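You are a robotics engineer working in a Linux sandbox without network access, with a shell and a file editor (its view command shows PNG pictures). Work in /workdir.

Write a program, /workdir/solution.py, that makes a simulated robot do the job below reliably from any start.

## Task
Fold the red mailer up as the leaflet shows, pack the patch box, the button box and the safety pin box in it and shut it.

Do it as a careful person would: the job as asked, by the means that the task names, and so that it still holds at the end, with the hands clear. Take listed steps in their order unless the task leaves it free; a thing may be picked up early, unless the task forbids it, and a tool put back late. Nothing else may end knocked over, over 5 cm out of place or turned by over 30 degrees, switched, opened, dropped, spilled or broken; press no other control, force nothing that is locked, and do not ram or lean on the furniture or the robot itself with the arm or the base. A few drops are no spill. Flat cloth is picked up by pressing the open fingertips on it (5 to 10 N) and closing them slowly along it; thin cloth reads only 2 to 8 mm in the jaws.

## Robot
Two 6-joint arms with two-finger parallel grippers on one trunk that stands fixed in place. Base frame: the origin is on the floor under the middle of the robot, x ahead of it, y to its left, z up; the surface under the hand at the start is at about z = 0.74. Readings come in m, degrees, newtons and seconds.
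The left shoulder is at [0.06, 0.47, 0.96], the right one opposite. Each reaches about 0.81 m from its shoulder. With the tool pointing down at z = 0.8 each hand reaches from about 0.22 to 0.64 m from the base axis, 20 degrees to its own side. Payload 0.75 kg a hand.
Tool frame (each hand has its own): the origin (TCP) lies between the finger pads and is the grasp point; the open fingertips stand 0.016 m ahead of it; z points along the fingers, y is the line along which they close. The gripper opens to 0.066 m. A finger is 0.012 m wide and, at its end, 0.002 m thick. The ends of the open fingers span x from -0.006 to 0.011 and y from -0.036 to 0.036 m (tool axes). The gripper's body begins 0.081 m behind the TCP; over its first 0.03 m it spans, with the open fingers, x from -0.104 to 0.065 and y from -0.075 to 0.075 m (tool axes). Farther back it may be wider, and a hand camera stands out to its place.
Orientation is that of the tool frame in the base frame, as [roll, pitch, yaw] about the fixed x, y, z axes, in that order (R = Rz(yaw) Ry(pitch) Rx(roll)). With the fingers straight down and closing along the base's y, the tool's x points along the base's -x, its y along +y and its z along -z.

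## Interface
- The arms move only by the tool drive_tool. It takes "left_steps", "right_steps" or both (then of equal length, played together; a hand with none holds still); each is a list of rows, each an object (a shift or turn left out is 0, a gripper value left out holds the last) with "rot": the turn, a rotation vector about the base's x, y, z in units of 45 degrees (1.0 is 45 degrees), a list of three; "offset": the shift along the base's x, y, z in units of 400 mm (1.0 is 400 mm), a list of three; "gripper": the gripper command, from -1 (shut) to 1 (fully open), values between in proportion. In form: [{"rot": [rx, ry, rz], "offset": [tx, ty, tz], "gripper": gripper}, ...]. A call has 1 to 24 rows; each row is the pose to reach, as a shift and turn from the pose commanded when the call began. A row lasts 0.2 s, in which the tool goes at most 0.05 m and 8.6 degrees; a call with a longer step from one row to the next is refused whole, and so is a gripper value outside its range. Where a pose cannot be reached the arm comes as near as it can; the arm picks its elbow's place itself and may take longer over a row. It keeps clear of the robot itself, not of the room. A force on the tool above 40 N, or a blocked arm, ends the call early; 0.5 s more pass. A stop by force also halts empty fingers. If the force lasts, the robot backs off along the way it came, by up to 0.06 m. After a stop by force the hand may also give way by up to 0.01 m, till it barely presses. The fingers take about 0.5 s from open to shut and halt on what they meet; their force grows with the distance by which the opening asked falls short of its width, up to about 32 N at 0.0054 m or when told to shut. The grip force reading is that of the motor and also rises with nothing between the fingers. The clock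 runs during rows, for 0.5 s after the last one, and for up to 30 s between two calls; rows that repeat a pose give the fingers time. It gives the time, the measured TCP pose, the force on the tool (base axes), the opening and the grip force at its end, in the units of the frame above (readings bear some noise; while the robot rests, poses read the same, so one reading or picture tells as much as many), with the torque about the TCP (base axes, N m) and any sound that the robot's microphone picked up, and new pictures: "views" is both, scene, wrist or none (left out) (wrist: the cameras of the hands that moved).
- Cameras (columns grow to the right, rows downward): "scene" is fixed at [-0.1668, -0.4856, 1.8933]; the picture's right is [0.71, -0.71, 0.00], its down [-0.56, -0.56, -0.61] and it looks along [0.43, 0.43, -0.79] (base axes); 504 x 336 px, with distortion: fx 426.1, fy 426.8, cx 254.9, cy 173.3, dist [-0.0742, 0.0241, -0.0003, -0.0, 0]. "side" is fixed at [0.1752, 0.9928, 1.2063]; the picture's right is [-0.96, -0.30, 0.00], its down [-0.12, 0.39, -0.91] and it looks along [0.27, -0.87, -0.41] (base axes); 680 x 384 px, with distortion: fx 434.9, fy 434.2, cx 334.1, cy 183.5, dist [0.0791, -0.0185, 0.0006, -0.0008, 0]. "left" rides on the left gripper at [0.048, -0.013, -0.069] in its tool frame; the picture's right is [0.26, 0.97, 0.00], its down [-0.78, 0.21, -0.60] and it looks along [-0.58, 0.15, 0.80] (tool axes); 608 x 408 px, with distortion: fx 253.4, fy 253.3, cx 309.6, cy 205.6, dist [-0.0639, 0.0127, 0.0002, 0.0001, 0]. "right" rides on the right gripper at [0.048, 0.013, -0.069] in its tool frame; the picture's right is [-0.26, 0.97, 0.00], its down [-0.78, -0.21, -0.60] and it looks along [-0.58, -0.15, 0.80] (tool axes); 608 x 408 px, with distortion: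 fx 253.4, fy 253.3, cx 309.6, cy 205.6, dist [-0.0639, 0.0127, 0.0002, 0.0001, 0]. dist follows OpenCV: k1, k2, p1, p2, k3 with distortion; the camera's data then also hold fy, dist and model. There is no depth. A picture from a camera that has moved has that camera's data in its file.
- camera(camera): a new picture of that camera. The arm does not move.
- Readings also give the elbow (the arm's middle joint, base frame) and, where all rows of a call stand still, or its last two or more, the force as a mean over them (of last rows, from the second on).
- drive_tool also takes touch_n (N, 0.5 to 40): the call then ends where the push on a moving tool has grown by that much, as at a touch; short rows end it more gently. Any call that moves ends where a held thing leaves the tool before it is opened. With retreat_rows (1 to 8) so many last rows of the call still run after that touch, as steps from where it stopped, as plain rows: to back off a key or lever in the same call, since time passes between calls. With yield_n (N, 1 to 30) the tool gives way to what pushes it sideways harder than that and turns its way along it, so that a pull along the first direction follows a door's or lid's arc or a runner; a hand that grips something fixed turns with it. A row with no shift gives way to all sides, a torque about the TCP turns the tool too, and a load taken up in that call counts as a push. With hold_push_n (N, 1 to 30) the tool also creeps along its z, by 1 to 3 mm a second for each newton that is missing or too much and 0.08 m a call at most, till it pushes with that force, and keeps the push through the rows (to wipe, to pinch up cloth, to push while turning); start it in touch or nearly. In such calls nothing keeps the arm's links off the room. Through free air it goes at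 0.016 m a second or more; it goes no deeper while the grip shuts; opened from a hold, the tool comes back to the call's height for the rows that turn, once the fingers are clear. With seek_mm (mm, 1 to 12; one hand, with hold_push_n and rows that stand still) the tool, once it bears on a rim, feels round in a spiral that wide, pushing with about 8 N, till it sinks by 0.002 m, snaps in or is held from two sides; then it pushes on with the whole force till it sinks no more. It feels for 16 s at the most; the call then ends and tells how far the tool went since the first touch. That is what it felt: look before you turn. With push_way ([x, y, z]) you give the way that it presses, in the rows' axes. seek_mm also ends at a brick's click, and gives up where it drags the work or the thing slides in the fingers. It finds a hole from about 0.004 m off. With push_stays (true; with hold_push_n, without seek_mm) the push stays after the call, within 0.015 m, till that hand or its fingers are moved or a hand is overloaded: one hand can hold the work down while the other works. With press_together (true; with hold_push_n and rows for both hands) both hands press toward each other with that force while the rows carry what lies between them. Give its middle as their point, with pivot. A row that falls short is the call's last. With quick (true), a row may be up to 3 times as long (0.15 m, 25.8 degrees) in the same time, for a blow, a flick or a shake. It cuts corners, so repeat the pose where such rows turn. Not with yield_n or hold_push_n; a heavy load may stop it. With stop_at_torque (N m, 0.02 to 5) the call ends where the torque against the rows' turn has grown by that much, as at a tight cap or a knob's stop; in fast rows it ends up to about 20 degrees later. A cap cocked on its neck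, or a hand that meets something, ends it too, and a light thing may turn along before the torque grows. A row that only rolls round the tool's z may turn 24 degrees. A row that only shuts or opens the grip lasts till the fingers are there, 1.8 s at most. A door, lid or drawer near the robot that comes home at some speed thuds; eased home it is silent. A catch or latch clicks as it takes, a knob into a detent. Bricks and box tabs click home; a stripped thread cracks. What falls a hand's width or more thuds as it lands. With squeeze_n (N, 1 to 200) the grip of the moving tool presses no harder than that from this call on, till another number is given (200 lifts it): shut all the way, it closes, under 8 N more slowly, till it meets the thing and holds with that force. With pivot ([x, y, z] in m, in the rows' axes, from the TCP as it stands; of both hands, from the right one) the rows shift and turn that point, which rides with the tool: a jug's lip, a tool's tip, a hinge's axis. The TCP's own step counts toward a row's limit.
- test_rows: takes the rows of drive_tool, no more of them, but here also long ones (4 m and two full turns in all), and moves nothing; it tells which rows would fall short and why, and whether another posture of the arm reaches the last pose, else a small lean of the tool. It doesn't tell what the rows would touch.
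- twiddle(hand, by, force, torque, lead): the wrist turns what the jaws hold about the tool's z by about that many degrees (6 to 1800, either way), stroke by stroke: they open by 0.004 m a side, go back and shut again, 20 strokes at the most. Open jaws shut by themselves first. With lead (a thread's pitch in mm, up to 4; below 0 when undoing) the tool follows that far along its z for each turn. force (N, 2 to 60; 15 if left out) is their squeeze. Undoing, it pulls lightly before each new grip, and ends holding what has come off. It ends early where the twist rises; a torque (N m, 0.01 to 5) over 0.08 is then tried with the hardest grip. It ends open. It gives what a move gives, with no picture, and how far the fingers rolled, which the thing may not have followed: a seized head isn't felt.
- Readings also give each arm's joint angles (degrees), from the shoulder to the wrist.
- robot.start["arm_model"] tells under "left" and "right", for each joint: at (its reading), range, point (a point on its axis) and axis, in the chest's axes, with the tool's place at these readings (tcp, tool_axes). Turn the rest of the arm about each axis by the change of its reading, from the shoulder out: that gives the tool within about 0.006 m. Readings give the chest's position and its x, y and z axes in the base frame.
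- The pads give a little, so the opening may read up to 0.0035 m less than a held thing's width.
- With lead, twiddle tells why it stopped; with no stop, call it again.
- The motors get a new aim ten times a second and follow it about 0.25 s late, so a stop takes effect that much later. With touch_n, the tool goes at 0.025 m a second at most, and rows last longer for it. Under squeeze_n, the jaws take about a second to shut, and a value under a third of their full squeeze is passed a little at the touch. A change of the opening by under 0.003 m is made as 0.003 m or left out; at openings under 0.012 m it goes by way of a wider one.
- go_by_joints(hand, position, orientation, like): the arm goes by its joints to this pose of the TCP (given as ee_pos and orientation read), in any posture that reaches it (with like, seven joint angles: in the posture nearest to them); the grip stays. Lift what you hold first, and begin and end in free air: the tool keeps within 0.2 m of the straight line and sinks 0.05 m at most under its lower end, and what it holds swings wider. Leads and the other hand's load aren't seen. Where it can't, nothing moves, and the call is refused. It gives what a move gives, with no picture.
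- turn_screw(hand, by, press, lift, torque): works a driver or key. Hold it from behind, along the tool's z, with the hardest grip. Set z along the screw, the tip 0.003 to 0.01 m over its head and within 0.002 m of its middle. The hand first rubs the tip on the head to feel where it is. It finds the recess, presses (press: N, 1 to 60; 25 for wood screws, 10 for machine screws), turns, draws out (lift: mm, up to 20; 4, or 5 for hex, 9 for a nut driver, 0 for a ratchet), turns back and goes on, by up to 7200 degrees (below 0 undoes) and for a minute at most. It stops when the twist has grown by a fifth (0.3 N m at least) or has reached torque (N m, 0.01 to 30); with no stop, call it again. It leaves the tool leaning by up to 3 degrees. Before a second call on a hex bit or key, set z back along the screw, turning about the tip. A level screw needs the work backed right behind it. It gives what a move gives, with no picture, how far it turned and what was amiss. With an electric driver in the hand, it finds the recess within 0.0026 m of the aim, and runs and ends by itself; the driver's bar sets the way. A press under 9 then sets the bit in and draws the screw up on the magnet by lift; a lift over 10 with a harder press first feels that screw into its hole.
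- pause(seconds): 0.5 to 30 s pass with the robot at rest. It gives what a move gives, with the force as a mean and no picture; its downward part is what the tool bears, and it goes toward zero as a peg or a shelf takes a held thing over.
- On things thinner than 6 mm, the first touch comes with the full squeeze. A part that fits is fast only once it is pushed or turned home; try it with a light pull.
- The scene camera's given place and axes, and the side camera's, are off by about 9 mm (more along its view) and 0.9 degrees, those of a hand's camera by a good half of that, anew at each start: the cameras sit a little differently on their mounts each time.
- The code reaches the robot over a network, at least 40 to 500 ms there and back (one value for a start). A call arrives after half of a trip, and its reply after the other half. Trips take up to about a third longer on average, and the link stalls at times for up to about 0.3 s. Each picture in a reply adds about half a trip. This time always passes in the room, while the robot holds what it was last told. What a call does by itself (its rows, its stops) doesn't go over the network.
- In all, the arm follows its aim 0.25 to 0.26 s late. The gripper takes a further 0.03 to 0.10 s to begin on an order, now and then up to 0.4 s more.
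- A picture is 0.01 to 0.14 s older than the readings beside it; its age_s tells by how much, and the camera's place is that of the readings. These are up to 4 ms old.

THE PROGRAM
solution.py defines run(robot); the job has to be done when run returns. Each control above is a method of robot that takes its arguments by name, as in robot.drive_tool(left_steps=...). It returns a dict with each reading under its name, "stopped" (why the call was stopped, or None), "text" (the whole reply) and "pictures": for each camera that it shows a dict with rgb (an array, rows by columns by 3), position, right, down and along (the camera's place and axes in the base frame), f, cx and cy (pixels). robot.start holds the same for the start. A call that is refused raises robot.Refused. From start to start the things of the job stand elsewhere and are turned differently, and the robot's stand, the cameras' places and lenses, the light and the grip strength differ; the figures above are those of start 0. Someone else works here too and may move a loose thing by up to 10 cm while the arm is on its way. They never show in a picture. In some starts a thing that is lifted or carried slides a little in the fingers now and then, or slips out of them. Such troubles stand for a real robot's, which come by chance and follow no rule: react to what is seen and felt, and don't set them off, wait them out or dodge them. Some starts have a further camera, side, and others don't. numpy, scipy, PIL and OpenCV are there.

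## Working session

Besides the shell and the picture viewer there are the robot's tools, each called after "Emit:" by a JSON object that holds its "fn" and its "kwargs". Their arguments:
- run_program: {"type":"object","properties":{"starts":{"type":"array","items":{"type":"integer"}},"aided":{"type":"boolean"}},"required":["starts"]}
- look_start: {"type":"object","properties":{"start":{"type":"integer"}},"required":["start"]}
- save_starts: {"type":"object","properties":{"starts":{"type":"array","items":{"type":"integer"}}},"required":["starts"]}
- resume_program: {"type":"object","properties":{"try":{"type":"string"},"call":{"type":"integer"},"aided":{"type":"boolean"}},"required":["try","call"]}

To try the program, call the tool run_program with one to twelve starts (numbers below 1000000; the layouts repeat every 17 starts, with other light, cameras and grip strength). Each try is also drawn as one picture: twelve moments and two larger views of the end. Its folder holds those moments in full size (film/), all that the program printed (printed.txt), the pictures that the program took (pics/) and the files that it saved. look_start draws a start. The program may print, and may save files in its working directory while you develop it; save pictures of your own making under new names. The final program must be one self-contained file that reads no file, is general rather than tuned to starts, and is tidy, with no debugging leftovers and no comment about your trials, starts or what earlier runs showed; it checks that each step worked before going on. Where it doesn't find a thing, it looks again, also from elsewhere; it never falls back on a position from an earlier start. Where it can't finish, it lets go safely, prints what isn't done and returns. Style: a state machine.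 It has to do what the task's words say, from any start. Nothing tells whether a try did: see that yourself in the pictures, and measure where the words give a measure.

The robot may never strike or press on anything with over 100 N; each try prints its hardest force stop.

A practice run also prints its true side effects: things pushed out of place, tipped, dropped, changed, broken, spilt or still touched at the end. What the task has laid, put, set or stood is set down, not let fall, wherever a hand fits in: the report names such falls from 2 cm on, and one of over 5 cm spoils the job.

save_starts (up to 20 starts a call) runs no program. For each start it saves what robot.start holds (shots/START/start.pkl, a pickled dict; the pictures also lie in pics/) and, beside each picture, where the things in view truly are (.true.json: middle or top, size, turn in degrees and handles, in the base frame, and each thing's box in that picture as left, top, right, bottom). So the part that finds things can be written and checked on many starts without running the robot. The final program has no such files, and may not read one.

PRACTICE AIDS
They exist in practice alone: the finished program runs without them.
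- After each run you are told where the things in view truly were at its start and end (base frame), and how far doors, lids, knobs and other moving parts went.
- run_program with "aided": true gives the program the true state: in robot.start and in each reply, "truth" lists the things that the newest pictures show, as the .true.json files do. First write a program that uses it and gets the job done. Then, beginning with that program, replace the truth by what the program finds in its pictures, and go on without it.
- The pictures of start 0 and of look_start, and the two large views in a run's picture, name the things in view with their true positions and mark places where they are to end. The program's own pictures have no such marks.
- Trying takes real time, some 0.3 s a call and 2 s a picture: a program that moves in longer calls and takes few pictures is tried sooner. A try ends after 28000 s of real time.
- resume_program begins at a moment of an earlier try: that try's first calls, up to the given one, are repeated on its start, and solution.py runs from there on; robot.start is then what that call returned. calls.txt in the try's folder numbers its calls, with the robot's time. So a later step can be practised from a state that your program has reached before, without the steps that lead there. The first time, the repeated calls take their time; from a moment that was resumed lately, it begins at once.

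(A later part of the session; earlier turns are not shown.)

```bash
cd /workdir && cat src/b1_vision.py src/b2_models.py
```

```text
class View:
    """A picture with its lens and the place of its camera."""

    def __init__(self, picture):
        self.rgb = picture['rgb'].astype('float32')
        f = picture['f']
        self.K = A([[f, 0, picture['cx']], [0, picture.get('fy', f), picture['cy']], [0, 0, 1]])
        self.dist = A(picture.get('dist', [0] * 5), float)
        u, _, v = np.linalg.svd(np.column_stack([picture[k] for k in ('right', 'down', 'along')]))
        self.R, self.t = u @ v, A(picture['position'], float)
        self.slack = (0.0007, 0.003)

    def pixel(self, Q):
        """Pixels of points that are given in the camera's frame."""
        z = np.maximum(Q[..., 2], 1e-3)
        x, y = Q[..., 0] / z, Q[..., 1] / z
        k1, k2, p1, p2, k3 = self.dist
        r2 = np.minimum(x * x + y * y, 2.5)
        g = 1 + r2 * (k1 + r2 * (k2 + r2 * k3))
        u = x * g + 2 * p1 * x * y + p2 * (r2 + 2 * x * x)
        v = y * g + p1 * (r2 + 2 * y * y) + 2 * p2 * x * y
        return np.stack([self.K[0, 0] * u + self.K[0, 2], self.K[1, 1] * v + self.K[1, 2]], -1)

    def project(self, P):
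        return self.pixel((P - self.t) @ self.R)

    def inside(self, uv, margin=4):
        h, w = self.rgb.shape[:2]
        return ((uv[..., 0] > margin) & (uv[..., 0] < w - 1 - margin)
                & (uv[..., 1] > margin) & (uv[..., 1] < h - 1 - margin))

    def sees(self, P):
        Q = (P - self.t) @ self.R
        return (Q[..., 2] > 0.5 * np.linalg.norm(Q, axis=-1)) & self.inside(self.pixel(Q))

    def sample(self, uv):
        uv = uv.astype('float32')
        return cv2.remap(self.rgb, uv[..., 0], uv[..., 1], cv2.INTER_LINEAR)

    def normals(self, Q, along, outward):
        """Unit normals in the picture of edges that run along `along` through the points Q."""
        uv = self.pixel(Q)
        d = self.pixel(Q + along * 1e-4) - uv
        n = np.column_stack([d[:, 1], -d[:, 0]]) / (np.linalg.norm(d, axis=1, keepdims=True) + 1e-12)
        return uv, n * np.where(np.sum((self.pixel(Q + outward * 1e-4) - uv) * n, 1) < 0, -1, 1)[:, None]

    def gradients(self, Q, n):
        """How far the pixels move along n when the points Q move by a metre along each axis."""
        uv = self.pixel(Q)
        return np.stack([np.sum((self.pixel(Q + e * 1e-5) - uv) * n, 1) / 1e-5 for e in np.eye(3)], 1)


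def excess(c, i, j):
    """By what share the colours c hold more of channel i than of channel j."""
    return (c[..., i] - c[..., j]) / (c[..., i] + c[..., j] + 6)


def redness(c):
    return excess(c, 0, 1)


def is_card(c):
    return (redness(c) > 0.2) & (excess(c, 1, 2) < 0.2)


def is_yellow(c):
    return (excess(c, 1, 2) > 0.3) & (redness(c) > 0) & (redness(c) < 0.24)


def is_blue(c):
    return (excess(c, 2, 0) > 0.1) & (excess(c, 2, 1) > 0.08) & (c[..., 2] > 22)


def is_green(c):
    return (redness(c) < -0.21) & (excess(c, 1, 2) > 0.1)


def is_white(c):
    return (c.min(-1) > 0.76 * c.max(-1)) & (c.min(-1) > 80) & (redness(c) > -0.045)


def is_table(c):
    green = c[..., 1]
    return (redness(c) < np.where(green > 30, -0.02, -0.04)) & (green > 14) & (green > 0.97 * c[..., 2])


def card_on_table(c):
    """Rates each step of the profiles c as a change from card to table."""
    red, table = redness(c), is_table(c)
    ok = (red[:, :-14] > 0.17) & (red[:, 2:-12] > 0.17) & table[:, 12:-2] & table[:, 14:]
    return np.where(ok, red[:, 5:-9] - red[:, 9:-5], -9), c[..., 0] - c[..., 1]


def card_on_light(c):
    """The same, where the background may also be something as light as the card's red."""
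    red, green = redness(c), c[..., 1]
    clear = is_table(c)[:, 12:] | ((red[:, 12:] < 0.05) & (green[:, 12:] > 1.1 * c[:, :-12, 0]))
    ok = (red[:, :-14] > 0.17) & (red[:, 2:-12] > 0.17) & clear[:, :-2] & clear[:, 2:]
    return np.where(ok, red[:, 5:-9] - red[:, 9:-5], -9), c[..., 0] - green


def cut_on_card(c):
    """Rates each step of the profiles c as the middle of a pale cut edge with red card on both sides."""
    red = redness(c)
    sides = np.minimum(red[:, :-14], red[:, 14:])
    middle = (red[:, 6:-8] + red[:, 7:-7] + red[:, 8:-6]) / 3
    dip = np.maximum(np.percentile(red, 70, axis=1, keepdims=True) - 0.03 - red, 0)
    return np.where(sides > 0.25, sides - middle - 0.04, -9), -200 * (np.cumsum(dip, 1) - dip / 2)


def finger_on_light(c):
    """Rates each step of the profiles c as a change from a dark finger to something lighter."""
    v = c.max(2)
    dark, light = np.maximum(v[:, :-14], v[:, 2:-12]), np.minimum(v[:, 12:-2], v[:, 14:])
    ok = (dark < 70) & (light > 1.6 * dark + 12)
    return np.where(ok, (v[:, 9:-5] - v[:, 5:-9]) / (light + 5) - 0.1, -9), -v


def find_edges(view, uv, n, reach, rate):
    """Looks along the normals n for the edge that `rate` describes; gives its pixels and which are found."""
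    steps = np.arange(-reach - 4, reach + 4.01, 0.5)
    score, level = rate(view.sample(uv[:, None] + n[:, None] * steps[None, :, None]))
    score = score - 0.003 * abs(steps[7:-7])
    rows, k = np.arange(len(uv)), score.argmax(1)
    window = level[rows[:, None], k[:, None] + np.arange(15)]
    high, low = window[:, :3].mean(1, keepdims=True), window[:, -3:].mean(1, keepdims=True)
    share = np.clip((window - low) / np.maximum(high - low, 1), -0.2, 1.2)
    found = uv + n * (steps[k + 7] + (share.sum(1) - 7.5) * 0.5)[:, None]
    return found, (score[rows, k] > 0) & view.inside(found)


def fit_pose(view, R, t, edges, rate, reaches, slack):
    """Fits the pose (R, t) of a rigid thing in the camera's frame to its edges in the picture."""
    R0, t0 = R, t
    for reach in reaches:
        P, along, outward = edges(-R.T @ t)
        Q = P @ R.T + t
        uv, n = view.normals(Q, along @ R.T, outward @ R.T)
        found, good = find_edges(view, uv, n, reach, rate)
        good &= (Q[:, 2] > 0.02) & view.inside(uv)
        if good.sum() < 15:
            return None
        P, n, found = P[good], n[good], found[good]
        for _ in range(6):
            Q = P @ R.T + t
            miss = np.sum((found - view.pixel(Q)) * n, 1)
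            G = view.gradients(Q, n)
            J = np.hstack([G, np.cross(Q, G)])
            scale = max(0.5, min(reach / 2, 1.5 * np.median(abs(miss))))
            weight = 1 / (1 + (miss / scale) ** 2)
            info = J.T @ (J * weight[:, None])
            gone = np.append(t - R @ R0.T @ t0, rotv(R @ R0.T))
            prior = (2 * scale / np.repeat(slack, 3)) ** 2
            x = np.linalg.solve(info + np.diag(prior), J.T @ (weight * miss) - prior * gone)
            R, t = rotm(x[3:]) @ R, rotm(x[3:]) @ t + x[:3]
    return dict(R=R, t=t, info=info, hits=int((abs(miss) < 1).sum()), found=len(miss))


def outline_points(gap=0.001):
    """Points round each flat panel: its number, the points, their outward normals and which border on card."""
    shapes = [(p[3] * 1e4).astype('float32') for p in PANELS.values()]
    found = []
    for part, (name, (_, _, _, poly)) in enumerate(PANELS.items()):
        for a, b in zip(poly, np.roll(poly, -1, 0)):
            length, d = np.linalg.norm(b - a), unit(b - a)
            out, count = A([d[1], -d[0]]), int(length / 0.004) - 1
            for s in np.linspace(0.004, length - 0.004, count) if count > 1 else [length / 2]:
                p = a + d * s
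                covered = any(cv2.pointPolygonTest(shape, tuple((p + out * e) * 1e4), False) >= 0
                              for shape in shapes for e in (0.001, gap))
                if not (name in ('li', 'ri') and abs(p[1]) > 0.248 and 0.016 < abs(p[0]) < 0.046):
                    found.append((part, [*p, 0], [*out, 0], covered))
    return [A(column) for column in zip(*found)]


def make_rim():
    _, points, normals, covered = outline_points(0.007)
    return points[~covered], normals[~covered]


RIM, RIM_NORMALS = make_rim()


def blank_edges(eye):
    facing = np.sum((eye - RIM) * RIM_NORMALS, 1) > 0
    return RIM + np.where(facing, CARD / 2, CARD)[:, None] * EZ, np.cross(EZ, RIM_NORMALS), RIM_NORMALS


def fit_blank(view, place):
    """The pose of the flat blank in the camera's frame, if enough of its outline is seen."""
    fit = fit_pose(view, view.R.T @ place.R, view.R.T @ (place.t - view.t), blank_edges, card_on_table,
                   (40, 25, 14, 8, 4, 3), (0.04, 0.15))
    return fit if fit and fit['hits'] > 70 and fit['hits'] > 0.85 * fit['found'] else None


def finger_edges(width):
    """The edges of both fingertips that the hand's camera sees, in the frame of the tips."""
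    points, along, outward = [], [], []
    for s in (1, -1):
        mirror = A([1, s, 1])
        for start, d, steps in (([4.86, 2.29, 0], [0.205, 0.415, -1], np.linspace(3, 25, 12)),
                                ([-4.86, 0, 0], [-0.357, 0.097, -1], np.linspace(3, 25, 12)),
                                ([-4.86, 0, 0], [1, 0, 0], np.linspace(1.5, 8.2, 10))):
            for k in steps:
                p = A(start) + A(d) * k
                points.append((p / 1000 + EY * width / 2) * mirror)
                along.append(A(d) * mirror)
                outward.append(unit(p - [0, 2, -8]) * mirror)
    return A(points), A(along), A(outward)


def fit_shape(views, shape, x, slack, reaches):
    """Fits the parameters x of a jointed shape to its edges in several pictures, which may each be a little off.

    Gives the parameters, their spread, and for each edge point that was sought whether it was hit."""
    start, x, size = A(x, float), A(x, float), len(x)
    views = [copy.copy(view) for view in views]
    slack = np.concatenate([slack, *(np.repeat(view.slack, 3) for view in views)])
    gone = np.zeros(len(slack))
    for reach in reaches:
        Rs, ts = shape.frames(x)
        nudged = [shape.frames(x + e * 1e-4) for e in np.eye(size)]
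        dR, dt = A([R - Rs for R, _ in nudged]) / 1e-4, A([t - ts for _, t in nudged]) / 1e-4
        rows, misses, seen = [np.zeros((0, len(slack)))], [[]], [np.zeros(0, bool)]
        for i, view in enumerate(views):
            pixels = int(np.clip(view.K[0, 0] * reach / np.linalg.norm(ts[0] - view.t), 3, 45))
            for rate, part, P, along, outward in shape.edges(view, Rs, ts):
                if len(P) == 0:
                    continue
                Q = (P - view.t) @ view.R
                uv, n = view.normals(Q, along @ view.R, outward @ view.R)
                found, good = find_edges(view, uv, n, pixels, rate)
                G = view.gradients(Q, n)
                local = np.einsum('nj,njk->nk', P - ts[part], Rs[part])
                J = np.zeros((len(P), len(slack)))
                J[:, :size] = np.einsum('nj,mnj->nm', G @ view.R.T,
                                        np.einsum('mnjk,nk->mnj', dR[:, part], local) + dt[:, part])
                J[:, size + 6 * i:size + 6 * i + 6] = -np.hstack([G, np.cross(Q, G)])
                rows.append(J[good])
                misses.append(np.sum((found - uv) * n, 1)[good])
                seen.append(good)
        J, miss, step = np.vstack(rows), np.concatenate(misses), np.zeros(len(slack))
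        for _ in range(8):
            left = miss - J @ step
            scale = max(0.6, 1.5 * np.median(abs(left))) if len(left) else 1
            weight = 1 / (1 + (left / scale) ** 2) ** 2 / (2 * scale) ** 2
            info = J.T @ (J * weight[:, None]) + np.diag(slack ** -2.0)
            step = np.linalg.solve(info, J.T @ (weight * miss) - gone / slack ** 2)
        gone += step
        x = start + gone[:size]
        for view, v in zip(views, step[size:].reshape(-1, 6)):
            view.t, view.R = view.t + view.R @ v[:3], view.R @ rotm(v[3:])
    hit = np.concatenate(seen)
    hit[hit.copy()] = abs(miss - J @ step) < 1.2
    return x, np.sqrt(np.diag(np.linalg.inv(info)))[:size], hit


class Mailer:
    """The mailer as a jointed shape; its parameters are x, y, yaw and the angles of all creases."""

    names = list(PANELS)
    hulls = [cv2.convexHull(p[3].astype('float32'))[:, 0].astype(float) for p in PANELS.values()]
    part, points, normals, creased = outline_points()

    def frames(self, x):
        place, frames = Place(*x[:3]), panel_frames(dict(zip(self.names[1:], x[3:]))).values()
        return A([place.R @ R for R, _ in frames]), A([place.t + place.R @ (t + R[:, 2] * CARD / 2) for R, t in frames])

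    def depth(self, eye, rays, Rs, ts):
        """How far along each ray the first panel lies."""
        first = np.full(len(rays), np.inf)
        for hull, R, t in zip(self.hulls, Rs, ts):
            origin, way = (eye - t) @ R, rays @ R
            far = -origin[2] / (way[:, 2] + 1e-12)
            out = (np.roll(hull, -1, 0) - hull)[:, ::-1] * [1, -1]
            within = np.all((origin[:2] + way[:, :2] * far[:, None]) @ out.T < np.sum(out * hull, 1), 1)
            first = np.where(within & (far > 0), np.minimum(first, far), first)
        return first

    def edges(self, view, Rs, ts):
        """The edges in view: those with no card behind them, and cut edges that show as lines on card."""
        R = Rs[self.part]
        P = np.einsum('njk,nk->nj', R, self.points) + ts[self.part]
        out, up = np.einsum('njk,nk->nj', R, self.normals), R[:, :, 2]
        along, ray, far = np.cross(up, out), P - view.t, np.linalg.norm(P - view.t, axis=1)
        across = np.cross(along, ray)
        across *= (np.sign(np.sum(across * out, 1)) / np.linalg.norm(across, axis=1))[:, None]
        pixel, band = far / view.K[0, 0], CARD * abs(np.sum(across * up, 1))
        facing = (np.sum(ray * out, 1) < 0) & ~self.creased
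        inner, here, close, outer = (self.depth(view.t, ray + across * (gap + k * pixel)[:, None], Rs, ts) * far - far
                                     for gap, k in ((0, -3), (-0.0002, 0), (0.0006, 0), (CARD / 2, 2.5)))
        outer = np.minimum(close, outer)
        shown = (here > -0.003) & np.isfinite(inner) & view.sees(P)
        rim = shown & np.isinf(outer)
        line = shown & facing & (outer > 0.008) & ~rim & (band > 0.5 * pixel) & (band < 6.5 * pixel)
        edge = P + across * np.where(self.creased, CARD / 2, band * np.where(facing, -0.1, 0.5))[:, None]
        return [(card_on_light, self.part[rim], edge[rim], along[rim], across[rim]),
                (cut_on_card, self.part[line], P[line], along[line], across[line])]

    def belied(self, view, x):
        """For each panel, at how many points of its outline the picture has table inside or card outside."""
        _, part, P, _, across = self.edges(view, *self.frames(x))[0]
        if len(P) == 0:
            return np.zeros(len(self.names))
        step = across * 4 * np.linalg.norm(P - view.t, axis=1, keepdims=True) / view.K[0, 0]
        inner, outer = view.sample(view.project(A([P - step, P + step])))
        return np.bincount(part, is_table(inner) | (is_card(outer) & (outer[:, 0] > 45)), len(self.names))


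def fit_mailer(views, place, angles, loose, far=0.012):
    """The mailer's place and crease angles as the pictures show them; loose: how far each angle may be off."""
    shape = Mailer()
    creases = shape.names[1:]
    x, spread, hit = fit_shape(
        views, shape, [place.x, place.y, place.yaw] + [angles.get(k, 0) for k in creases],
        [far, far, far * 300] + [loose.get(k, 0.7) for k in creases], (far, far * 0.6, 0.005, 0.003, 0.002))
    wrong = sum(shape.belied(view, x) for view in views)
    sure = hit.sum() - wrong.sum() > 0.25 * len(hit) and max(*spread[:2], spread[2] / 500) < 0.002
    return dict(place=Place(*x[:3]), angles=dict(zip(creases, x[3:])), wrong=dict(zip(shape.names, wrong)),
                score=hit.sum() - 2 * wrong.sum(), sure=sure)


def amend(views, best, loose):
    """Improves a fit that the pictures belie, by trying other places and other angles for the creases in question."""
    for _ in range(5):
        place, angles, creases = best['place'], best['angles'], set()
        for panel in (panel for panel, count in best['wrong'].items() if count > 10):
            while panel:
                creases.add(panel)
                panel = PANELS[panel][0]
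        fits = [fit_mailer(views, place, angles | {crease: angles[crease] + change}, loose | {crease: 6})
                for crease in creases - {'base'} for change in (-11, 11)]
        if sum(best['wrong'].values()) > 50:
            fits += [fit_mailer(views, Place(*(A([place.x, place.y, place.yaw]) + change)), angles, loose)
                     for sign in (1, -1) for change in sign * np.diag([0.012, 0.012, 6])]
        fit = max(fits, key=lambda other: other['score'], default=best)
        if fit['score'] < best['score'] + 15:
            break
        best = fit
    return best


def cover_card(views, place, angles):
    """The place within a hand's breadth of this one at which the mailer covers the most card in the pictures."""
    flat, shifts = (np.stack(np.meshgrid(span, span, [0]), -1).reshape(-1, 3)
                    for span in (np.arange(-0.24, 0.32, 0.02), np.arange(-0.12, 0.125, 0.01)))
    P = np.vstack([flat[under_mailer(flat, [name])] @ R.T + t for name, (R, t) in panel_frames(angles).items()])
    options = []
    for yaw in place.yaw + np.arange(-32, 33, 4):
        Q = P @ rz(yaw).T + place.t + shifts[:, None]
        colours = [view.sample(view.project(Q)) * view.sees(Q)[..., None] for view in views]
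        score = sum(is_card(c).sum(1) - is_table(c).sum(1) for c in colours)
        options.append((score.max(), Place(*(place.t + shifts[score.argmax()])[:2], yaw)))
    return max(options, key=lambda option: option[0])[1]


class Carton:
    """One of the small boxes as a shape; its parameters are its place, its yaw and its pitch."""

    def __init__(self, name, size, paint):
        self.name, self.size, self.paint = name, A(size) / 1000, paint
        self.centre, self.yaw, self.pitch, self.on_card = None, 0.0, 0.0, False

    def frames(self, x):
        return A([rz(x[3]) @ rot(EY, x[4])]), A([x[:3]])

    def edges(self, view, Rs, ts):
        """The edges of its silhouette."""
        eye, half, found = (view.t - ts[0]) @ Rs[0], self.size / 2, []
        for i, j, k in ((0, 1, 2), (1, 2, 0), (2, 0, 1)):
            for a, b in ((1, 1), (1, -1), (-1, 1), (-1, -1)):
                if (a * eye[j] > half[j]) != (b * eye[k] > half[k]):
                    out = a * np.eye(3)[j] + b * np.eye(3)[k]
                    for s in np.arange(0.003 - half[i], half[i] - 0.002, 0.003):
                        found.append((out * half + s * np.eye(3)[i], np.eye(3)[i], out))
        P, along, out = (A(column) @ Rs[0].T for column in zip(*found))
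        seen = view.sees(P + ts[0])
        return [(self.on_ground, np.zeros(seen.sum(), int), P[seen] + ts[0], along[seen], out[seen])]

    def on_ground(self, c):
        """Rates each step of the profiles c as a change from this box, which may glare, to what it lies on."""
        own = self.paint(c)
        if self.on_card:
            ground, inside = is_card(c) & ~own, own | ((c.min(2) > 45) & (redness(c) < 0.1))
        else:
            ground, inside = (is_table(c) | is_card(c)) & ~own, own | is_white(c)
        ok = (inside[:, :-14] | inside[:, 2:-12] | inside[:, 4:-10]) & ground[:, 12:-2] & ground[:, 14:]
        tint = c / (c.sum(2, keepdims=True) + 12)
        score = np.where(ok, abs(tint[:, 5:-9] - tint[:, 9:-5]).sum(2), -9)
        beyond = tint[np.arange(len(c)), score.argmax(1) + 13]
        return score, 500 * abs(tint - beyond[:, None]).sum(2)

    def footprint(self, margin=(0, 0)):
        """Points that cover its outline from above."""
        x, y = self.size[:2] / 2 + margin
        grid = np.stack(np.meshgrid(np.linspace(-x, x, 9), np.linspace(-y, y, 5), [0]), -1).reshape(-1, 3)
        return self.centre + grid @ rz(self.yaw).T

    def moved(self, centre, yaw):
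        other = copy.copy(self)
        other.centre, other.yaw = centre, yaw
        return other

    def covers(self, P, margin=(0, 0)):
        """Which of the points lie over or under it."""
        return np.all(abs((P - self.centre) @ rz(self.yaw))[..., :2] < self.size[:2] / 2 + margin, -1)

    def fit(self, views, centre, yaw, held=False):
        """Takes the pose that the pictures show near the given one, if they show the box there."""
        fits = [fit_shape(views, self, [*centre, yaw, self.pitch if held else 0],
                          [far, far, 0.008 if held else 0.002, 8, 10 if held else 0.3], (far, far * 0.6, 0.003, 0.002))
                for far in (0.008, 0.018)]
        x, spread, hit = max(fits, key=lambda fit: fit[2].sum())
        if hit.sum() < (20 if held else 30) or max(spread[:2]) > 0.003:
            return False
        self.centre, self.yaw, self.pitch = x[:3], x[3], x[4]
        return True

    def find(self, views, height=0.0):
        """Searches the pictures for it, lying flat at this height over the table."""
        top = TABLE + height + self.size[2]
        own, other = np.zeros((2, *GRID.shape[:2]), 'float32')
        for view in views:
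            c = from_above(view, top)
            paint = self.paint(c)
            label = is_white(c) & (cv2.blur(paint * 1.0, (15, 15)) > 0.04)
            own += paint & (GRID[..., 0] < 0.72)
            other += 0.5 * label - ((is_table(c) | is_card(c)) & ~paint)
        half = self.size[:2] / 2
        for _ in range(3):
            _, centre, yaw = best_match(own + other, lambda P: np.where(
                np.all(abs(P) < half, -1), 1, -0.5 * np.all(abs(P) < half + 0.012, -1)), 0.07, range(0, 180, 6),
                cv2.blur(own, (15, 15)) > 0.08)
            if centre is None:
                break
            if self.fit(views, [*centre, top - self.size[2] / 2], yaw):
                return True
            own[np.linalg.norm(GRID - centre, axis=2) < 0.05] = 0
        return False


def from_above(view, height=TABLE):
    """The colours that a picture shows on a level plane, cell by cell; black where it does not see."""
    P = CELLS + EZ * (height - TABLE)
    steep = view.t[2] - height > 0.4 * np.linalg.norm(P - view.t, axis=2)
    return view.sample(view.project(P)) * (view.sees(P) & steep)[..., None]


def best_match(evidence, template, radius, yaws, allowed=True):
    """The score, the place and the yaw at which a template agrees best with the evidence on the grid."""
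    span = np.arange(-round(radius / CELL), round(radius / CELL) + 1) * CELL
    P, best = np.stack(np.meshgrid(span, span, indexing='ij'), -1), (0, None, None)
    for yaw in yaws:
        kernel = template(P @ rz(yaw)[:2, :2]).astype('float32')
        score = cv2.filter2D(evidence.astype('float32'), -1, kernel, borderType=cv2.BORDER_CONSTANT) * allowed
        if score.max() > best[0]:
            best = score.max(), GRID[np.unravel_index(score.argmax(), score.shape)], yaw
    return best


def under_mailer(P, names=PANELS, margin=0.0):
    """Which of the points, given in metres in the mailer's frame, lie on these panels of the flat blank."""
    within = np.zeros(P.shape[:-1], bool)
    for name, hull in zip(Mailer.names, Mailer.hulls):
        if name in names:
            out = A([unit(d) for d in np.roll(hull, -1, 0) - hull])[:, ::-1] * [1, -1]
            within |= np.all(P[..., :2] @ out.T < np.sum(out * hull, 1) + margin, -1)
    return within


def gap_to_mailer(P, place, angles):
    """How near the points come to any panel."""
    P, gap = place.local(P) / 1000, np.inf
    for hull, (R, t) in zip(Mailer.hulls, panel_frames(angles).values()):
        Q, out = (P - t) @ R, A([unit(d) for d in np.roll(hull, -1, 0) - hull])[:, ::-1] * [1, -1]
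        beside = (Q[:, :2] @ out.T - np.sum(out * hull, 1)).max(1)
        gap = min(gap, np.hypot(np.maximum(beside, 0), Q[:, 2] - CARD / 2).min() - CARD / 2)
    return gap


def find_blank(views):
    """Searches the pictures for the flat blank."""
    evidence = sum(is_card(c) * 1.0 - is_table(c) for c in map(from_above, views))
    score, centre, yaw = best_match(evidence, lambda P: under_mailer(P, margin=0.001), 0.33, range(-180, 180, 4))
    return Place(*centre, yaw) if score * CELL ** 2 > 0.04 else None


def bare_table(view):
    """The cells of the grid in which a picture shows the table's own colour."""
    c = cv2.blur(from_above(view), (2, 2))
    tint, green = c / (c.sum(2, keepdims=True) + 1e-6) - 1 / 3, is_table(c)
    if green.sum() < 500:
        return green & False
    usual = np.median(tint[green], 0)
    return green & (np.linalg.norm(tint - usual, axis=2) < 0.55 * np.linalg.norm(usual))


def cells(grid, P):
    """The values of a grid at these points."""
    i, j = np.moveaxis(np.round((P[..., :2] - GRID[0, 0]) / CELL).astype(int), -1, 0)
    return grid[np.clip(i, 0, grid.shape[0] - 1), np.clip(j, 0, grid.shape[1] - 1)]


def clearance(free):
    """How far each cell of a grid lies from the nearest one that is not free."""
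    return cv2.distanceTransform(free.astype('uint8'), cv2.DIST_L2, 5) * CELL


def make_cartons():
    return [Carton('patch box', (95, 52, 16), is_yellow), Carton('button box', (70, 46, 16), is_blue),
            Carton('safety pin box', (60, 40, 16), is_green)]
```

```bash
cd /workdir && grep -l "Stopped while\|slipped" runs/06[1-9]_*/printed.txt runs/07*/printed.txt runs/06[1-9]_*/out.txt runs/070_*/out.txt 2>/dev/null | while read f; do echo "$f: $(grep -h 'Stopped while\|slipped' $f | cut -c1-170 | head -3)"; done; echo ---; for d in runs/071_*; do echo "$d $(grep -c . $d/calls.txt) $(grep -ci 'stop' $d/calls.txt)"; done; head -5 runs/071_start55/calls.txt | cut -c1-200
```

```text
runs/061_start0/out.txt: Stopped while trying to slide the blank: the left hand fell short
Stopped while trying to slide the blank: the left hand fell short
Stopped while trying to slide the blank: the left hand fell short
runs/061_start2/out.txt: Stopped while trying to set the button box aside: stopped in row 5 (right hand): the force on the tool changed by as much as was asked; the commanded pose now lies on the
Stopped while trying to set the patch box aside: stopped in row 5 (right hand): the force on the tool changed by as much as was asked; the commanded pose now lies on the 
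Stopped while trying to raise the right wall: stopped in row 3 (right hand): the force on the tool passed its limit at 43 N (the readings are from after the stop); the co
runs/061_start3/out.txt: Stopped while trying to fold the right wing: the right hand cannot reach [ 0.4 -0.1  0.9]
Stopped while trying to fold the right wing: the right hand cannot reach [ 0.4 -0.1  0.9]
runs/061_start7/out.txt: Stopped while trying to shut the lid: stopped in row 7 (left hand): the force on the tool passed its limit at 47 N (the readings are from after the stop); the commanded p
Stopped while trying to shut the lid: stopped in row 7 (left hand): the force on the tool passed its limit at 48 N (the readings are from after the stop); the commanded p
runs/063_start9/out.txt: Stopped while trying to set the button box aside: stopped in row 5 (right hand): the held thing left the tool; the commanded pose is now the measured one
runs/069_start12/out.txt: Stopped while trying to fold the left back ear: the left hand cannot reach [0.4 0.1 0.8]
Stopped while trying to fold the left back ear: the left hand cannot reach [0.4 0.1 0.8]
Stopped while trying to fold the left back ear: the left hand cannot reach [0.4 0.1 0.8]
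---
runs/071_start54 723 0
runs/071_start55 805 0
runs/071_start56 699 0
runs/071_start57 701 0
runs/071_start58 743 0
runs/071_start59 738 0
runs/071_start60 738 0
runs/071_start61 719 0
runs/071_start62 710 0
runs/071_start63 715 0
runs/071_start64 751 0
runs/071_start65 740 0
1 1.5 s go_by_joints
2 3.9 s go_by_joints
3 5.0 s pause
4 5.0 s camera
5 8.8 s go_by_joints
```

Emit:
{"fn": "run_program", "kwargs": {"starts": [66,67,68,69,70,83,84,85,86,87]}}

```text
start 66: the program ran to its end; ended at 1462 s after 723 calls; force stops 0; side effects: none; picture: runs/072_start66/film.png
truly, at the start (base frame, m): red mailer middle [0.379, 0.264, 0.741], turned -100.0 degrees; patch box middle [0.383, -0.143, 0.748], turned -79.0 degrees; red mailer inside top [0.383, 0.264, 0.743], turned -100.0 degrees; button box middle [0.298, -0.117, 0.748], turned -105.0 degrees; safety pin box middle [0.489, -0.079, 0.748], turned -113.0 degrees; red mailer right inner wall middle [0.342, 0.054, 0.741], turned to 0.0 degrees (shut 90.0, open 0.0); red mailer front wall middle [0.286, 0.281, 0.741], turned to 0.0 degrees (shut 90.0, open 0.0); red mailer right wall top middle [0.349, 0.092, 0.741], turned to 0.0 degrees (shut 90.0, open 0.0); red mailer right outer wall middle [0.356, 0.131, 0.741], turned to -0.0 degrees (shut 90.0, open 0.0); red mailer right front ear middle [0.265, 0.161, 0.741], turned to -0.0 degrees (shut 90.0, open 0.0); red mailer back wall middle [0.473, 0.248, 0.741], turned to -0.0 degrees (shut 90.0, open 0.0); red mailer right back ear middle [0.451, 0.128, 0.741], turned to 0.0 degrees (shut 90.0, open 0.0); red mailer left front ear middle [0.308, 0.4, 0.741], turned to -0.0 degrees (shut 90.0, open 0.0); red mailer left outer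 wall middle [0.403, 0.397, 0.741], turned to -0.0 degrees (shut 90.0, open 0.0); red mailer left back ear middle [0.493, 0.367, 0.741], turned to 0.0 degrees (shut 90.0, open 0.0); red mailer lid middle [0.566, 0.231, 0.741], turned to -0.0 degrees (shut 90.0, open 0.0)
truly, at the end (base frame, m): red mailer middle [0.375, 0.008, 0.741], turned -89.0 degrees; patch box middle [0.38, 0.06, 0.751], turned 0.0 degrees; red mailer inside top [0.379, 0.008, 0.743], turned -89.0 degrees; button box middle [0.38, -0.049, 0.751], turned 2.0 degrees; safety pin box middle [0.379, 0.004, 0.751], turned 1.0 degrees; red mailer left wall top middle [0.373, 0.104, 0.815], turned to 90.2 degrees (shut 90.0, open 0.0); tea towel middle [0.402, 0.651, 0.76], its own corners [[0.445, 0.638, 0.741], [0.481, 0.758, 0.742], [0.404, 0.738, 0.742], [0.287, 0.594, 0.741]], 24% lying open; red mailer right wall top middle [0.376, -0.087, 0.815], turned to 89.1 degrees (shut 90.0, open 0.0); red mailer left front ear middle [0.34, 0.103, 0.777], turned to 89.5 degrees (shut 90.0, open 0.0); red mailer left outer wall middle [0.373, 0.107, 0.778], turned to 89.6 degrees (shut 90.0, open 0.0); red mailer left inner wall middle [0.373, 0.1, 0.779], turned to 89.3 degrees (shut 90.0, open 0.0); red mailer left lid wing middle [0.375, 0.095, 0.785], turned to 90.6 degrees (shut 90.0, open 0.0); red mailer right front ear middle [0.344, -0.087, 0.777], turned to 89.6 degrees (shut 90.0, open 0.0); red mailer left back ear middle [0.405, 0.104, 0.776], turned to 89.5 degrees (shut 90.0, open 0.0); red mailer right outer wall middle [0.377, -0.09, 0.778], turned to 89.6 degrees (shut 90.0, open 0.0); red mailer right inner wall middle [0.376, -0.083, 0.779], turned to 90.4 degrees (shut 90.0, open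 0.0)
truly, parts that move: red mailer right inner wall turns from 90 (shut) to 0 (open) degrees: 0 at the start, 0 to 109.9 on the way, 90.4 at the end; red mailer front wall turns from 90 (shut) to 0 (open) degrees: 0 at the start, 0 to 149.3 on the way, 89.4 at the end; red mailer right wall top turns from 90 (shut) to 0 (open) degrees: 0 at the start, -0.1 to 99.1 on the way, 89.1 at the end; red mailer right outer wall turns from 90 (shut) to 0 (open) degrees: -0 at the start, -0.4 to 90.3 on the way, 89.6 at the end; red mailer right front ear turns from 90 (shut) to 0 (open) degrees: -0 at the start, -31.5 to 154.6 on the way, 89.6 at the end; red mailer back wall turns from 90 (shut) to 0 (open) degrees: -0 at the start, -0 to 90.9 on the way, 90.9 at the end; red mailer right back ear turns from 90 (shut) to 0 (open) degrees: 0 at the start, -23.1 to 155.7 on the way, 89.5 at the end; red mailer left front ear turns from 90 (shut) to 0 (open) degrees: -0 at the start, -31.5 to 151.1 on the way, 89.5 at the end

start 67: the program ran to its end; ended at 1481 s after 791 calls; force stops 0; side effects: none; picture: runs/072_start67/film.png
truly, at the start (base frame, m): red mailer middle [0.41, 0.291, 0.741], turned -96.0 degrees; patch box middle [0.433, -0.049, 0.748], turned -113.0 degrees; red mailer inside top [0.414, 0.29, 0.743], turned -96.0 degrees; button box middle [0.328, -0.077, 0.748], turned -107.0 degrees; safety pin box middle [0.535, -0.024, 0.748], turned -91.0 degrees; red mailer front wall middle [0.315, 0.3, 0.741], turned to 0.0 degrees (shut 90.0, open 0.0); red mailer right inner wall middle [0.389, 0.078, 0.741], turned to 0.0 degrees (shut 90.0, open 0.0); red mailer right front ear middle [0.304, 0.179, 0.741], turned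 to -0.0 degrees (shut 90.0, open 0.0); red mailer right wall top middle [0.393, 0.117, 0.741], turned to 0.0 degrees (shut 90.0, open 0.0); red mailer right outer wall middle [0.397, 0.156, 0.741], turned to -0.0 degrees (shut 90.0, open 0.0); red mailer left front ear middle [0.328, 0.421, 0.741], turned to -0.0 degrees (shut 90.0, open 0.0); red mailer back wall middle [0.505, 0.281, 0.741], turned to -0.0 degrees (shut 90.0, open 0.0); red mailer left outer wall middle [0.424, 0.425, 0.741], turned to -0.0 degrees (shut 90.0, open 0.0); red mailer right back ear middle [0.492, 0.161, 0.741], turned to 0.0 degrees (shut 90.0, open 0.0); red mailer left wall top middle [0.427, 0.465, 0.741], turned to 0.0 degrees (shut 90.0, open 0.0); red mailer left back ear middle [0.516, 0.402, 0.741], turned to 0.0 degrees (shut 90.0, open 0.0)
truly, at the end (base frame, m): red mailer middle [0.377, 0.011, 0.741], turned -89.0 degrees; patch box middle [0.381, 0.061, 0.751], turned 0.0 degrees; red mailer inside top [0.381, 0.011, 0.743], turned -89.0 degrees; button box middle [0.381, -0.046, 0.751], turned 1.0 degrees; safety pin box middle [0.384, 0.007, 0.751], turned -180.0 degrees; red mailer left wall top middle [0.376, 0.106, 0.815], turned to 90.4 degrees (shut 90.0, open 0.0); red mailer right wall top middle [0.378, -0.084, 0.814], turned to 91.0 degrees (shut 90.0, open 0.0); red mailer left front ear middle [0.344, 0.106, 0.777], turned to 89.5 degrees (shut 90.0, open 0.0); red mailer left outer wall middle [0.376, 0.11, 0.778], turned to 89.6 degrees (shut 90.0, open 0.0); red mailer left inner wall middle [0.376, 0.102, 0.779], turned to 89.1 degrees (shut 90.0, open 0.0); red mailer left lid wing middle [0.378, 0.097, 0.785], turned to 91.7 degrees (shut 90.0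, open 0.0); red mailer left back ear middle [0.408, 0.107, 0.776], turned to 89.5 degrees (shut 90.0, open 0.0); red mailer right front ear middle [0.345, -0.084, 0.777], turned to 89.6 degrees (shut 90.0, open 0.0); red mailer right outer wall middle [0.378, -0.087, 0.778], turned to 89.6 degrees (shut 90.0, open 0.0); red mailer right inner wall middle [0.378, -0.08, 0.778], turned to 88.4 degrees (shut 90.0, open 0.0); red mailer right lid wing middle [0.38, -0.076, 0.785], turned to 90.4 degrees (shut 90.0, open 0.0)
truly, parts that move: red mailer front wall turns from 90 (shut) to 0 (open) degrees: 0 at the start, 0 to 149.3 on the way, 89.4 at the end; red mailer right inner wall turns from 90 (shut) to 0 (open) degrees: 0 at the start, 0 to 109.8 on the way, 88.4 at the end; red mailer right front ear turns from 90 (shut) to 0 (open) degrees: -0 at the start, -31.4 to 153.5 on the way, 89.6 at the end; red mailer right wall top turns from 90 (shut) to 0 (open) degrees: 0 at the start, -0.4 to 99.3 on the way, 91 at the end; red mailer right outer wall turns from 90 (shut) to 0 (open) degrees: -0 at the start, -1 to 90.3 on the way, 89.6 at the end; red mailer left front ear turns from 90 (shut) to 0 (open) degrees: -0 at the start, -31.4 to 152.9 on the way, 89.5 at the end; red mailer back wall turns from 90 (shut) to 0 (open) degrees: -0 at the start, -0 to 90.8 on the way, 90.8 at the end; red mailer left outer wall turns from 90 (shut) to 0 (open) degrees: -0 at the start, -0.4 to 90.3 on the way, 89.6 at the end

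start 68: the program ran to its end; ended at 1309 s after 723 calls; force stops 0; side effects: none; picture: runs/072_start68/film.png
truly, at the start (base frame, m): red mailer middle [0.361, 0.286, 0.741], turned -74.0 degrees; patch box middle [0.398, -0.048, 0.748], turned -84.0 degrees; red mailer inside top [0.365, 0.287, 0.743], turned -74.0 degrees; button box middle [0.298, -0.054, 0.748], turned -105.0 degrees; safety pin box middle [0.476, -0.035, 0.748], turned -108.0 degrees; red mailer right front ear middle [0.304, 0.143, 0.741], turned to -0.0 degrees (shut 90.0, open 0.0); red mailer front wall middle [0.27, 0.26, 0.741], turned to 0.0 degrees (shut 90.0, open 0.0); red mailer right inner wall middle [0.42, 0.08, 0.741], turned to 0.0 degrees (shut 90.0, open 0.0); red mailer right wall top middle [0.409, 0.118, 0.741], turned to 0.0 degrees (shut 90.0, open 0.0); red mailer right outer wall middle [0.398, 0.156, 0.741], turned to -0.0 degrees (shut 90.0, open 0.0); red mailer back wall middle [0.453, 0.312, 0.741], turned to -0.0 degrees (shut 90.0, open 0.0); red mailer left front ear middle [0.237, 0.377, 0.741], turned to -0.0 degrees (shut 90.0, open 0.0); red mailer left outer wall middle [0.324, 0.416, 0.741], turned to -0.0 degrees (shut 90.0, open 0.0); red mailer right back ear middle [0.485, 0.195, 0.741], turned to 0.0 degrees (shut 90.0, open 0.0); red mailer left back ear middle [0.418, 0.428, 0.741], turned to 0.0 degrees (shut 90.0, open 0.0); red mailer left wall top middle [0.313, 0.454, 0.741], turned to 0.0 degrees (shut 90.0, open 0.0)
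truly, at the end (base frame, m): red mailer middle [0.382, 0.001, 0.741], turned -89.0 degrees; patch box middle [0.386, 0.052, 0.751], turned 0.0 degrees; red mailer inside top [0.386, 0.001, 0.743], turned -89.0 degrees; button box middle [0.384, -0.055, 0.751], turned 2.0 degrees; safety pin box middle [0.386, -0.003, 0.751], turned 1.0 degrees; red mailer left wall top middle [0.38, 0.096, 0.814], turned to 90.5 degrees (shut 90.0, open 0.0); red mailer right wall top middle [0.384, -0.094, 0.815], turned to 89.6 degrees (shut 90.0, open 0.0); red mailer left front ear middle [0.347, 0.096, 0.777], turned to 89.5 degrees (shut 90.0, open 0.0); red mailer left outer wall middle [0.38, 0.1, 0.778], turned to 89.6 degrees (shut 90.0, open 0.0); red mailer right front ear middle [0.351, -0.095, 0.777], turned to 89.6 degrees (shut 90.0, open 0.0); red mailer right outer wall middle [0.384, -0.097, 0.778], turned to 89.6 degrees (shut 90.0, open 0.0); red mailer left lid wing middle [0.382, 0.088, 0.785], turned to 90.1 degrees (shut 90.0, open 0.0); red mailer left inner wall middle [0.38, 0.093, 0.778], turned to 89.0 degrees (shut 90.0, open 0.0); red mailer right inner wall middle [0.384, -0.09, 0.779], turned to 89.8 degrees (shut 90.0, open 0.0); red mailer right lid wing middle [0.385, -0.085, 0.785], turned to 91.7 degrees (shut 90.0, open 0.0); red mailer left back ear middle [0.412, 0.097, 0.776], turned to 89.5 degrees (shut 90.0, open 0.0)
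truly, parts that move: red mailer right front ear turns from 90 (shut) to 0 (open) degrees: -0 at the start, -29.1 to 153.9 on the way, 89.6 at the end; red mailer front wall turns from 90 (shut) to 0 (open) degrees: 0 at the start, 0 to 148.8 on the way, 89.4 at the end; red mailer right inner wall turns from 90 (shut) to 0 (open) degrees: 0 at the start, 0 to 110.9 on the way, 89.8 at the end; red mailer right wall top turns from 90 (shut) to 0 (open) degrees: 0 at the start, -0.1 to 98 on the way, 89.6 at the end; red mailer right outer wall turns from 90 (shut) to 0 (open) degrees: -0 at the start, -1.6 to 90.3 on the way, 89.6 at the end; red mailer back wall turns from 90 (shut) to 0 (open) degrees: -0 at the start, -0 to 91 on the way, 91 at the end; red mailer left front ear turns from 90 (shut) to 0 (open) degrees: -0 at the start, -29.1 to 149.9 on the way, 89.5 at the end; red mailer left outer wall turns from 90 (shut) to 0 (open) degrees: -0 at the start, -0.6 to 90.2 on the way, 89.6 at the end

start 69: the program ran to its end; ended at 1515 s after 880 calls; force stops 0; side effects: none; picture: runs/072_start69/film.png
truly, at the start (base frame, m): red mailer middle [0.37, 0.355, 0.741], turned -79.0 degrees; patch box middle [0.386, -0.039, 0.748], turned -107.0 degrees; red mailer inside top [0.374, 0.356, 0.743], turned -79.0 degrees; button box middle [0.296, -0.005, 0.748], turned -90.0 degrees; safety pin box middle [0.494, 0.028, 0.748], turned -81.0 degrees; red mailer right inner wall middle [0.411, 0.145, 0.741], turned to 0.0 degrees (shut 90.0, open 0.0); red mailer right wall top middle [0.404, 0.183, 0.741], turned to 0.0 degrees (shut 90.0, open 0.0); red mailer right front ear middle [0.301, 0.218, 0.741], turned to -0.0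 degrees (shut 90.0, open 0.0); red mailer right outer wall middle [0.396, 0.222, 0.741], turned to -0.0 degrees (shut 90.0, open 0.0); red mailer left front ear middle [0.255, 0.456, 0.741], turned to -0.0 degrees (shut 90.0, open 0.0); red mailer left outer wall middle [0.344, 0.487, 0.741], turned to -0.0 degrees (shut 90.0, open 0.0); red mailer front wall middle [0.277, 0.337, 0.741], turned to 0.0 degrees (shut 90.0, open 0.0); red mailer right back ear middle [0.486, 0.254, 0.741], turned to 0.0 degrees (shut 90.0, open 0.0); mailer leaflet middle [0.705, -0.062, 0.873], turned -92.0 degrees; red mailer left wall top middle [0.337, 0.527, 0.741], turned to 0.0 degrees (shut 90.0, open 0.0); red mailer left back ear middle [0.439, 0.492, 0.741], turned to 0.0 degrees (shut 90.0, open 0.0)
truly, at the end (base frame, m): red mailer middle [0.37, 0.007, 0.741], turned -89.0 degrees; patch box middle [0.375, 0.058, 0.751], turned 0.0 degrees; red mailer inside top [0.374, 0.007, 0.743], turned -89.0 degrees; button box middle [0.374, -0.05, 0.751], turned 1.0 degrees; safety pin box middle [0.373, 0.002, 0.751], turned -179.0 degrees; red mailer left wall top middle [0.369, 0.103, 0.815], turned to 90.2 degrees (shut 90.0, open 0.0); red mailer right wall top middle [0.371, -0.088, 0.815], turned to 89.8 degrees (shut 90.0, open 0.0); red mailer left front ear middle [0.336, 0.102, 0.777], turned to 89.5 degrees (shut 90.0, open 0.0); red mailer left outer wall middle [0.369, 0.106, 0.778], turned to 89.6 degrees (shut 90.0, open 0.0); red mailer left lid wing middle [0.369, 0.095, 0.787], turned to 89.6 degrees (shut 90.0, open 0.0); red mailer right front ear middle [0.338, -0.088, 0.777], turned to 89.6 degrees (shut 90.0, open 0.0); red mailer left inner wall middle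 [0.369, 0.099, 0.779], turned to 89.3 degrees (shut 90.0, open 0.0); red mailer right outer wall middle [0.371, -0.091, 0.778], turned to 89.6 degrees (shut 90.0, open 0.0); red mailer right lid wing middle [0.372, -0.08, 0.787], turned to 89.4 degrees (shut 90.0, open 0.0); red mailer left back ear middle [0.401, 0.103, 0.776], turned to 89.5 degrees (shut 90.0, open 0.0); red mailer right inner wall middle [0.371, -0.084, 0.779], turned to 89.7 degrees (shut 90.0, open 0.0)
truly, parts that move: red mailer right inner wall turns from 90 (shut) to 0 (open) degrees: 0 at the start, 0 to 110.4 on the way, 89.7 at the end; red mailer right wall top turns from 90 (shut) to 0 (open) degrees: 0 at the start, -0.4 to 94.7 on the way, 89.8 at the end; red mailer right front ear turns from 90 (shut) to 0 (open) degrees: -0 at the start, -27.8 to 152.8 on the way, 89.6 at the end; red mailer right outer wall turns from 90 (shut) to 0 (open) degrees: -0 at the start, -0.2 to 90.3 on the way, 89.6 at the end; red mailer left front ear turns from 90 (shut) to 0 (open) degrees: -0 at the start, -27.8 to 150 on the way, 89.5 at the end; red mailer left outer wall turns from 90 (shut) to 0 (open) degrees: -0 at the start, -0.4 to 90.3 on the way, 89.6 at the end; red mailer front wall turns from 90 (shut) to 0 (open) degrees: 0 at the start, 0 to 148.3 on the way, 89.3 at the end; red mailer right back ear turns from 90 (shut) to 0 (open) degrees: 0 at the start, -24.7 to 155.5 on the way, 89.5 at the end

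start 70: the program ran to its end; ended at 1463 s after 740 calls; force stops 0; side effects: none; picture: runs/072_start70/film.png
truly, at the start (base frame, m): red mailer middle [0.365, 0.25, 0.741], turned -100.0 degrees; patch box middle [0.378, -0.131, 0.748], turned -88.0 degrees; red mailer inside top [0.369, 0.249, 0.743], turned -100.0 degrees; button box middle [0.292, -0.106, 0.748], turned -94.0 degrees; safety pin box middle [0.457, -0.097, 0.748], turned -84.0 degrees; red mailer right inner wall middle [0.326, 0.04, 0.741], turned to 0.0 degrees (shut 90.0, open 0.0); red mailer right wall top middle [0.333, 0.078, 0.741], turned to 0.0 degrees (shut 90.0, open 0.0); red mailer right outer wall middle [0.341, 0.117, 0.741], turned to -0.0 degrees (shut 90.0, open 0.0); red mailer right back ear middle [0.436, 0.114, 0.741], turned to 0.0 degrees (shut 90.0, open 0.0); red mailer right front ear middle [0.25, 0.148, 0.741], turned to -0.0 degrees (shut 90.0, open 0.0); red mailer right lid wing middle [0.53, 0.104, 0.741], turned to 0.0 degrees (shut 90.0, open 0.0); red mailer front wall middle [0.271, 0.267, 0.741], turned to 0.0 degrees (shut 90.0, open 0.0); red mailer back wall middle [0.459, 0.233, 0.741], turned to -0.0 degrees (shut 90.0, open 0.0); red mailer left front ear middle [0.294, 0.386, 0.741], turned to -0.0 degrees (shut 90.0, open 0.0); red mailer left outer wall middle [0.389, 0.383, 0.741], turned to -0.0 degrees (shut 90.0, open 0.0); red mailer left back ear middle [0.479, 0.353, 0.741], turned to 0.0 degrees (shut 90.0, open 0.0)
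truly, at the end (base frame, m): red mailer middle [0.371, 0.002, 0.741], turned -89.0 degrees; patch box middle [0.375, 0.055, 0.751], turned 0.0 degrees; red mailer inside top [0.375, 0.002, 0.743], turned -89.0 degrees; button box middle [0.376, -0.056, 0.751], turned 3.0 degrees; safety pin box middle [0.372, -0.002, 0.751], turned 1.0 degrees; red mailer left wall top middle [0.37, 0.098, 0.814], turned to 90.8 degrees (shut 90.0, open 0.0); tea towel middle [0.402, 0.651, 0.76], its own corners [[0.445, 0.638, 0.741], [0.481, 0.758, 0.742], [0.404, 0.738, 0.742], [0.287, 0.594, 0.741]], 24% lying open; red mailer right wall top middle [0.373, -0.093, 0.814], turned to 90.6 degrees (shut 90.0, open 0.0); red mailer left front ear middle [0.337, 0.097, 0.777], turned to 89.5 degrees (shut 90.0, open 0.0); red mailer left outer wall middle [0.37, 0.101, 0.778], turned to 89.6 degrees (shut 90.0, open 0.0); red mailer right front ear middle [0.34, -0.093, 0.777], turned to 89.5 degrees (shut 90.0, open 0.0); red mailer right outer wall middle [0.373, -0.096, 0.778], turned to 89.6 degrees (shut 90.0, open 0.0); red mailer left inner wall middle [0.37, 0.094, 0.778], turned to 88.7 degrees (shut 90.0, open 0.0); red mailer left lid wing middle [0.371, 0.089, 0.785], turned to 91.1 degrees (shut 90.0, open 0.0); red mailer left back ear middle [0.402, 0.098, 0.776], turned to 89.5 degrees (shut 90.0, open 0.0); red mailer right inner wall middle [0.373, -0.089, 0.778], turned to 88.8 degrees (shut 90.0, open 0.0)
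truly, parts that move: red mailer right inner wall turns from 90 (shut) to 0 (open) degrees: 0 at the start, 0 to 109.4 on the way, 88.8 at the end; red mailer right wall top turns from 90 (shut) to 0 (open) degrees: 0 at the start, -0.4 to 98.4 on the way, 90.6 at the end; red mailer right outer wall turns from 90 (shut) to 0 (open) degrees: -0 at the start, -1.9 to 90.3 on the way, 89.6 at the end; red mailer right back ear turns from 90 (shut) to 0 (open) degrees: 0 at the start, -24.7 to 154.6 on the way, 89.5 at the end; red mailer right front ear turns from 90 (shut) to 0 (open) degrees: -0 at the start, -31.3 to 155.5 on the way, 89.5 at the end; red mailer right lid wing turns from 90 (shut) to 0 (open) degrees: 0 at the start, -7.3 to 161.4 on the way, 91.2 at the end; red mailer front wall turns from 90 (shut) to 0 (open) degrees: 0 at the start, 0 to 149.3 on the way, 89.4 at the end; red mailer back wall turns from 90 (shut) to 0 (open) degrees: -0 at the start, -0 to 90.9 on the way, 90.9 at the end

start 83: the program ran to its end; ended at 1390 s after 731 calls; force stops 0; side effects: none; picture: runs/072_start83/film.png
truly, at the start (base frame, m): red mailer middle [0.379, 0.264, 0.741], turned -100.0 degrees; patch box middle [0.383, -0.143, 0.748], turned -79.0 degrees; red mailer inside top [0.383, 0.264, 0.743], turned -100.0 degrees; button box middle [0.298, -0.117, 0.748], turned -105.0 degrees; safety pin box middle [0.489, -0.079, 0.748], turned -113.0 degrees; red mailer right inner wall middle [0.342, 0.054, 0.741], turned to 0.0 degrees (shut 90.0, open 0.0); red mailer right wall top middle [0.349, 0.092, 0.741], turned to 0.0 degrees (shut 90.0, open 0.0); red mailer right outer wall middle [0.356, 0.131, 0.741], turned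 to -0.0 degrees (shut 90.0, open 0.0); red mailer right back ear middle [0.451, 0.128, 0.741], turned to 0.0 degrees (shut 90.0, open 0.0); red mailer front wall middle [0.286, 0.281, 0.741], turned to 0.0 degrees (shut 90.0, open 0.0); red mailer right front ear middle [0.265, 0.161, 0.741], turned to -0.0 degrees (shut 90.0, open 0.0); red mailer back wall middle [0.473, 0.248, 0.741], turned to -0.0 degrees (shut 90.0, open 0.0); red mailer right lid wing middle [0.546, 0.119, 0.741], turned to 0.0 degrees (shut 90.0, open 0.0); red mailer left front ear middle [0.308, 0.4, 0.741], turned to -0.0 degrees (shut 90.0, open 0.0); red mailer left outer wall middle [0.403, 0.397, 0.741], turned to -0.0 degrees (shut 90.0, open 0.0); red mailer left back ear middle [0.493, 0.367, 0.741], turned to 0.0 degrees (shut 90.0, open 0.0)
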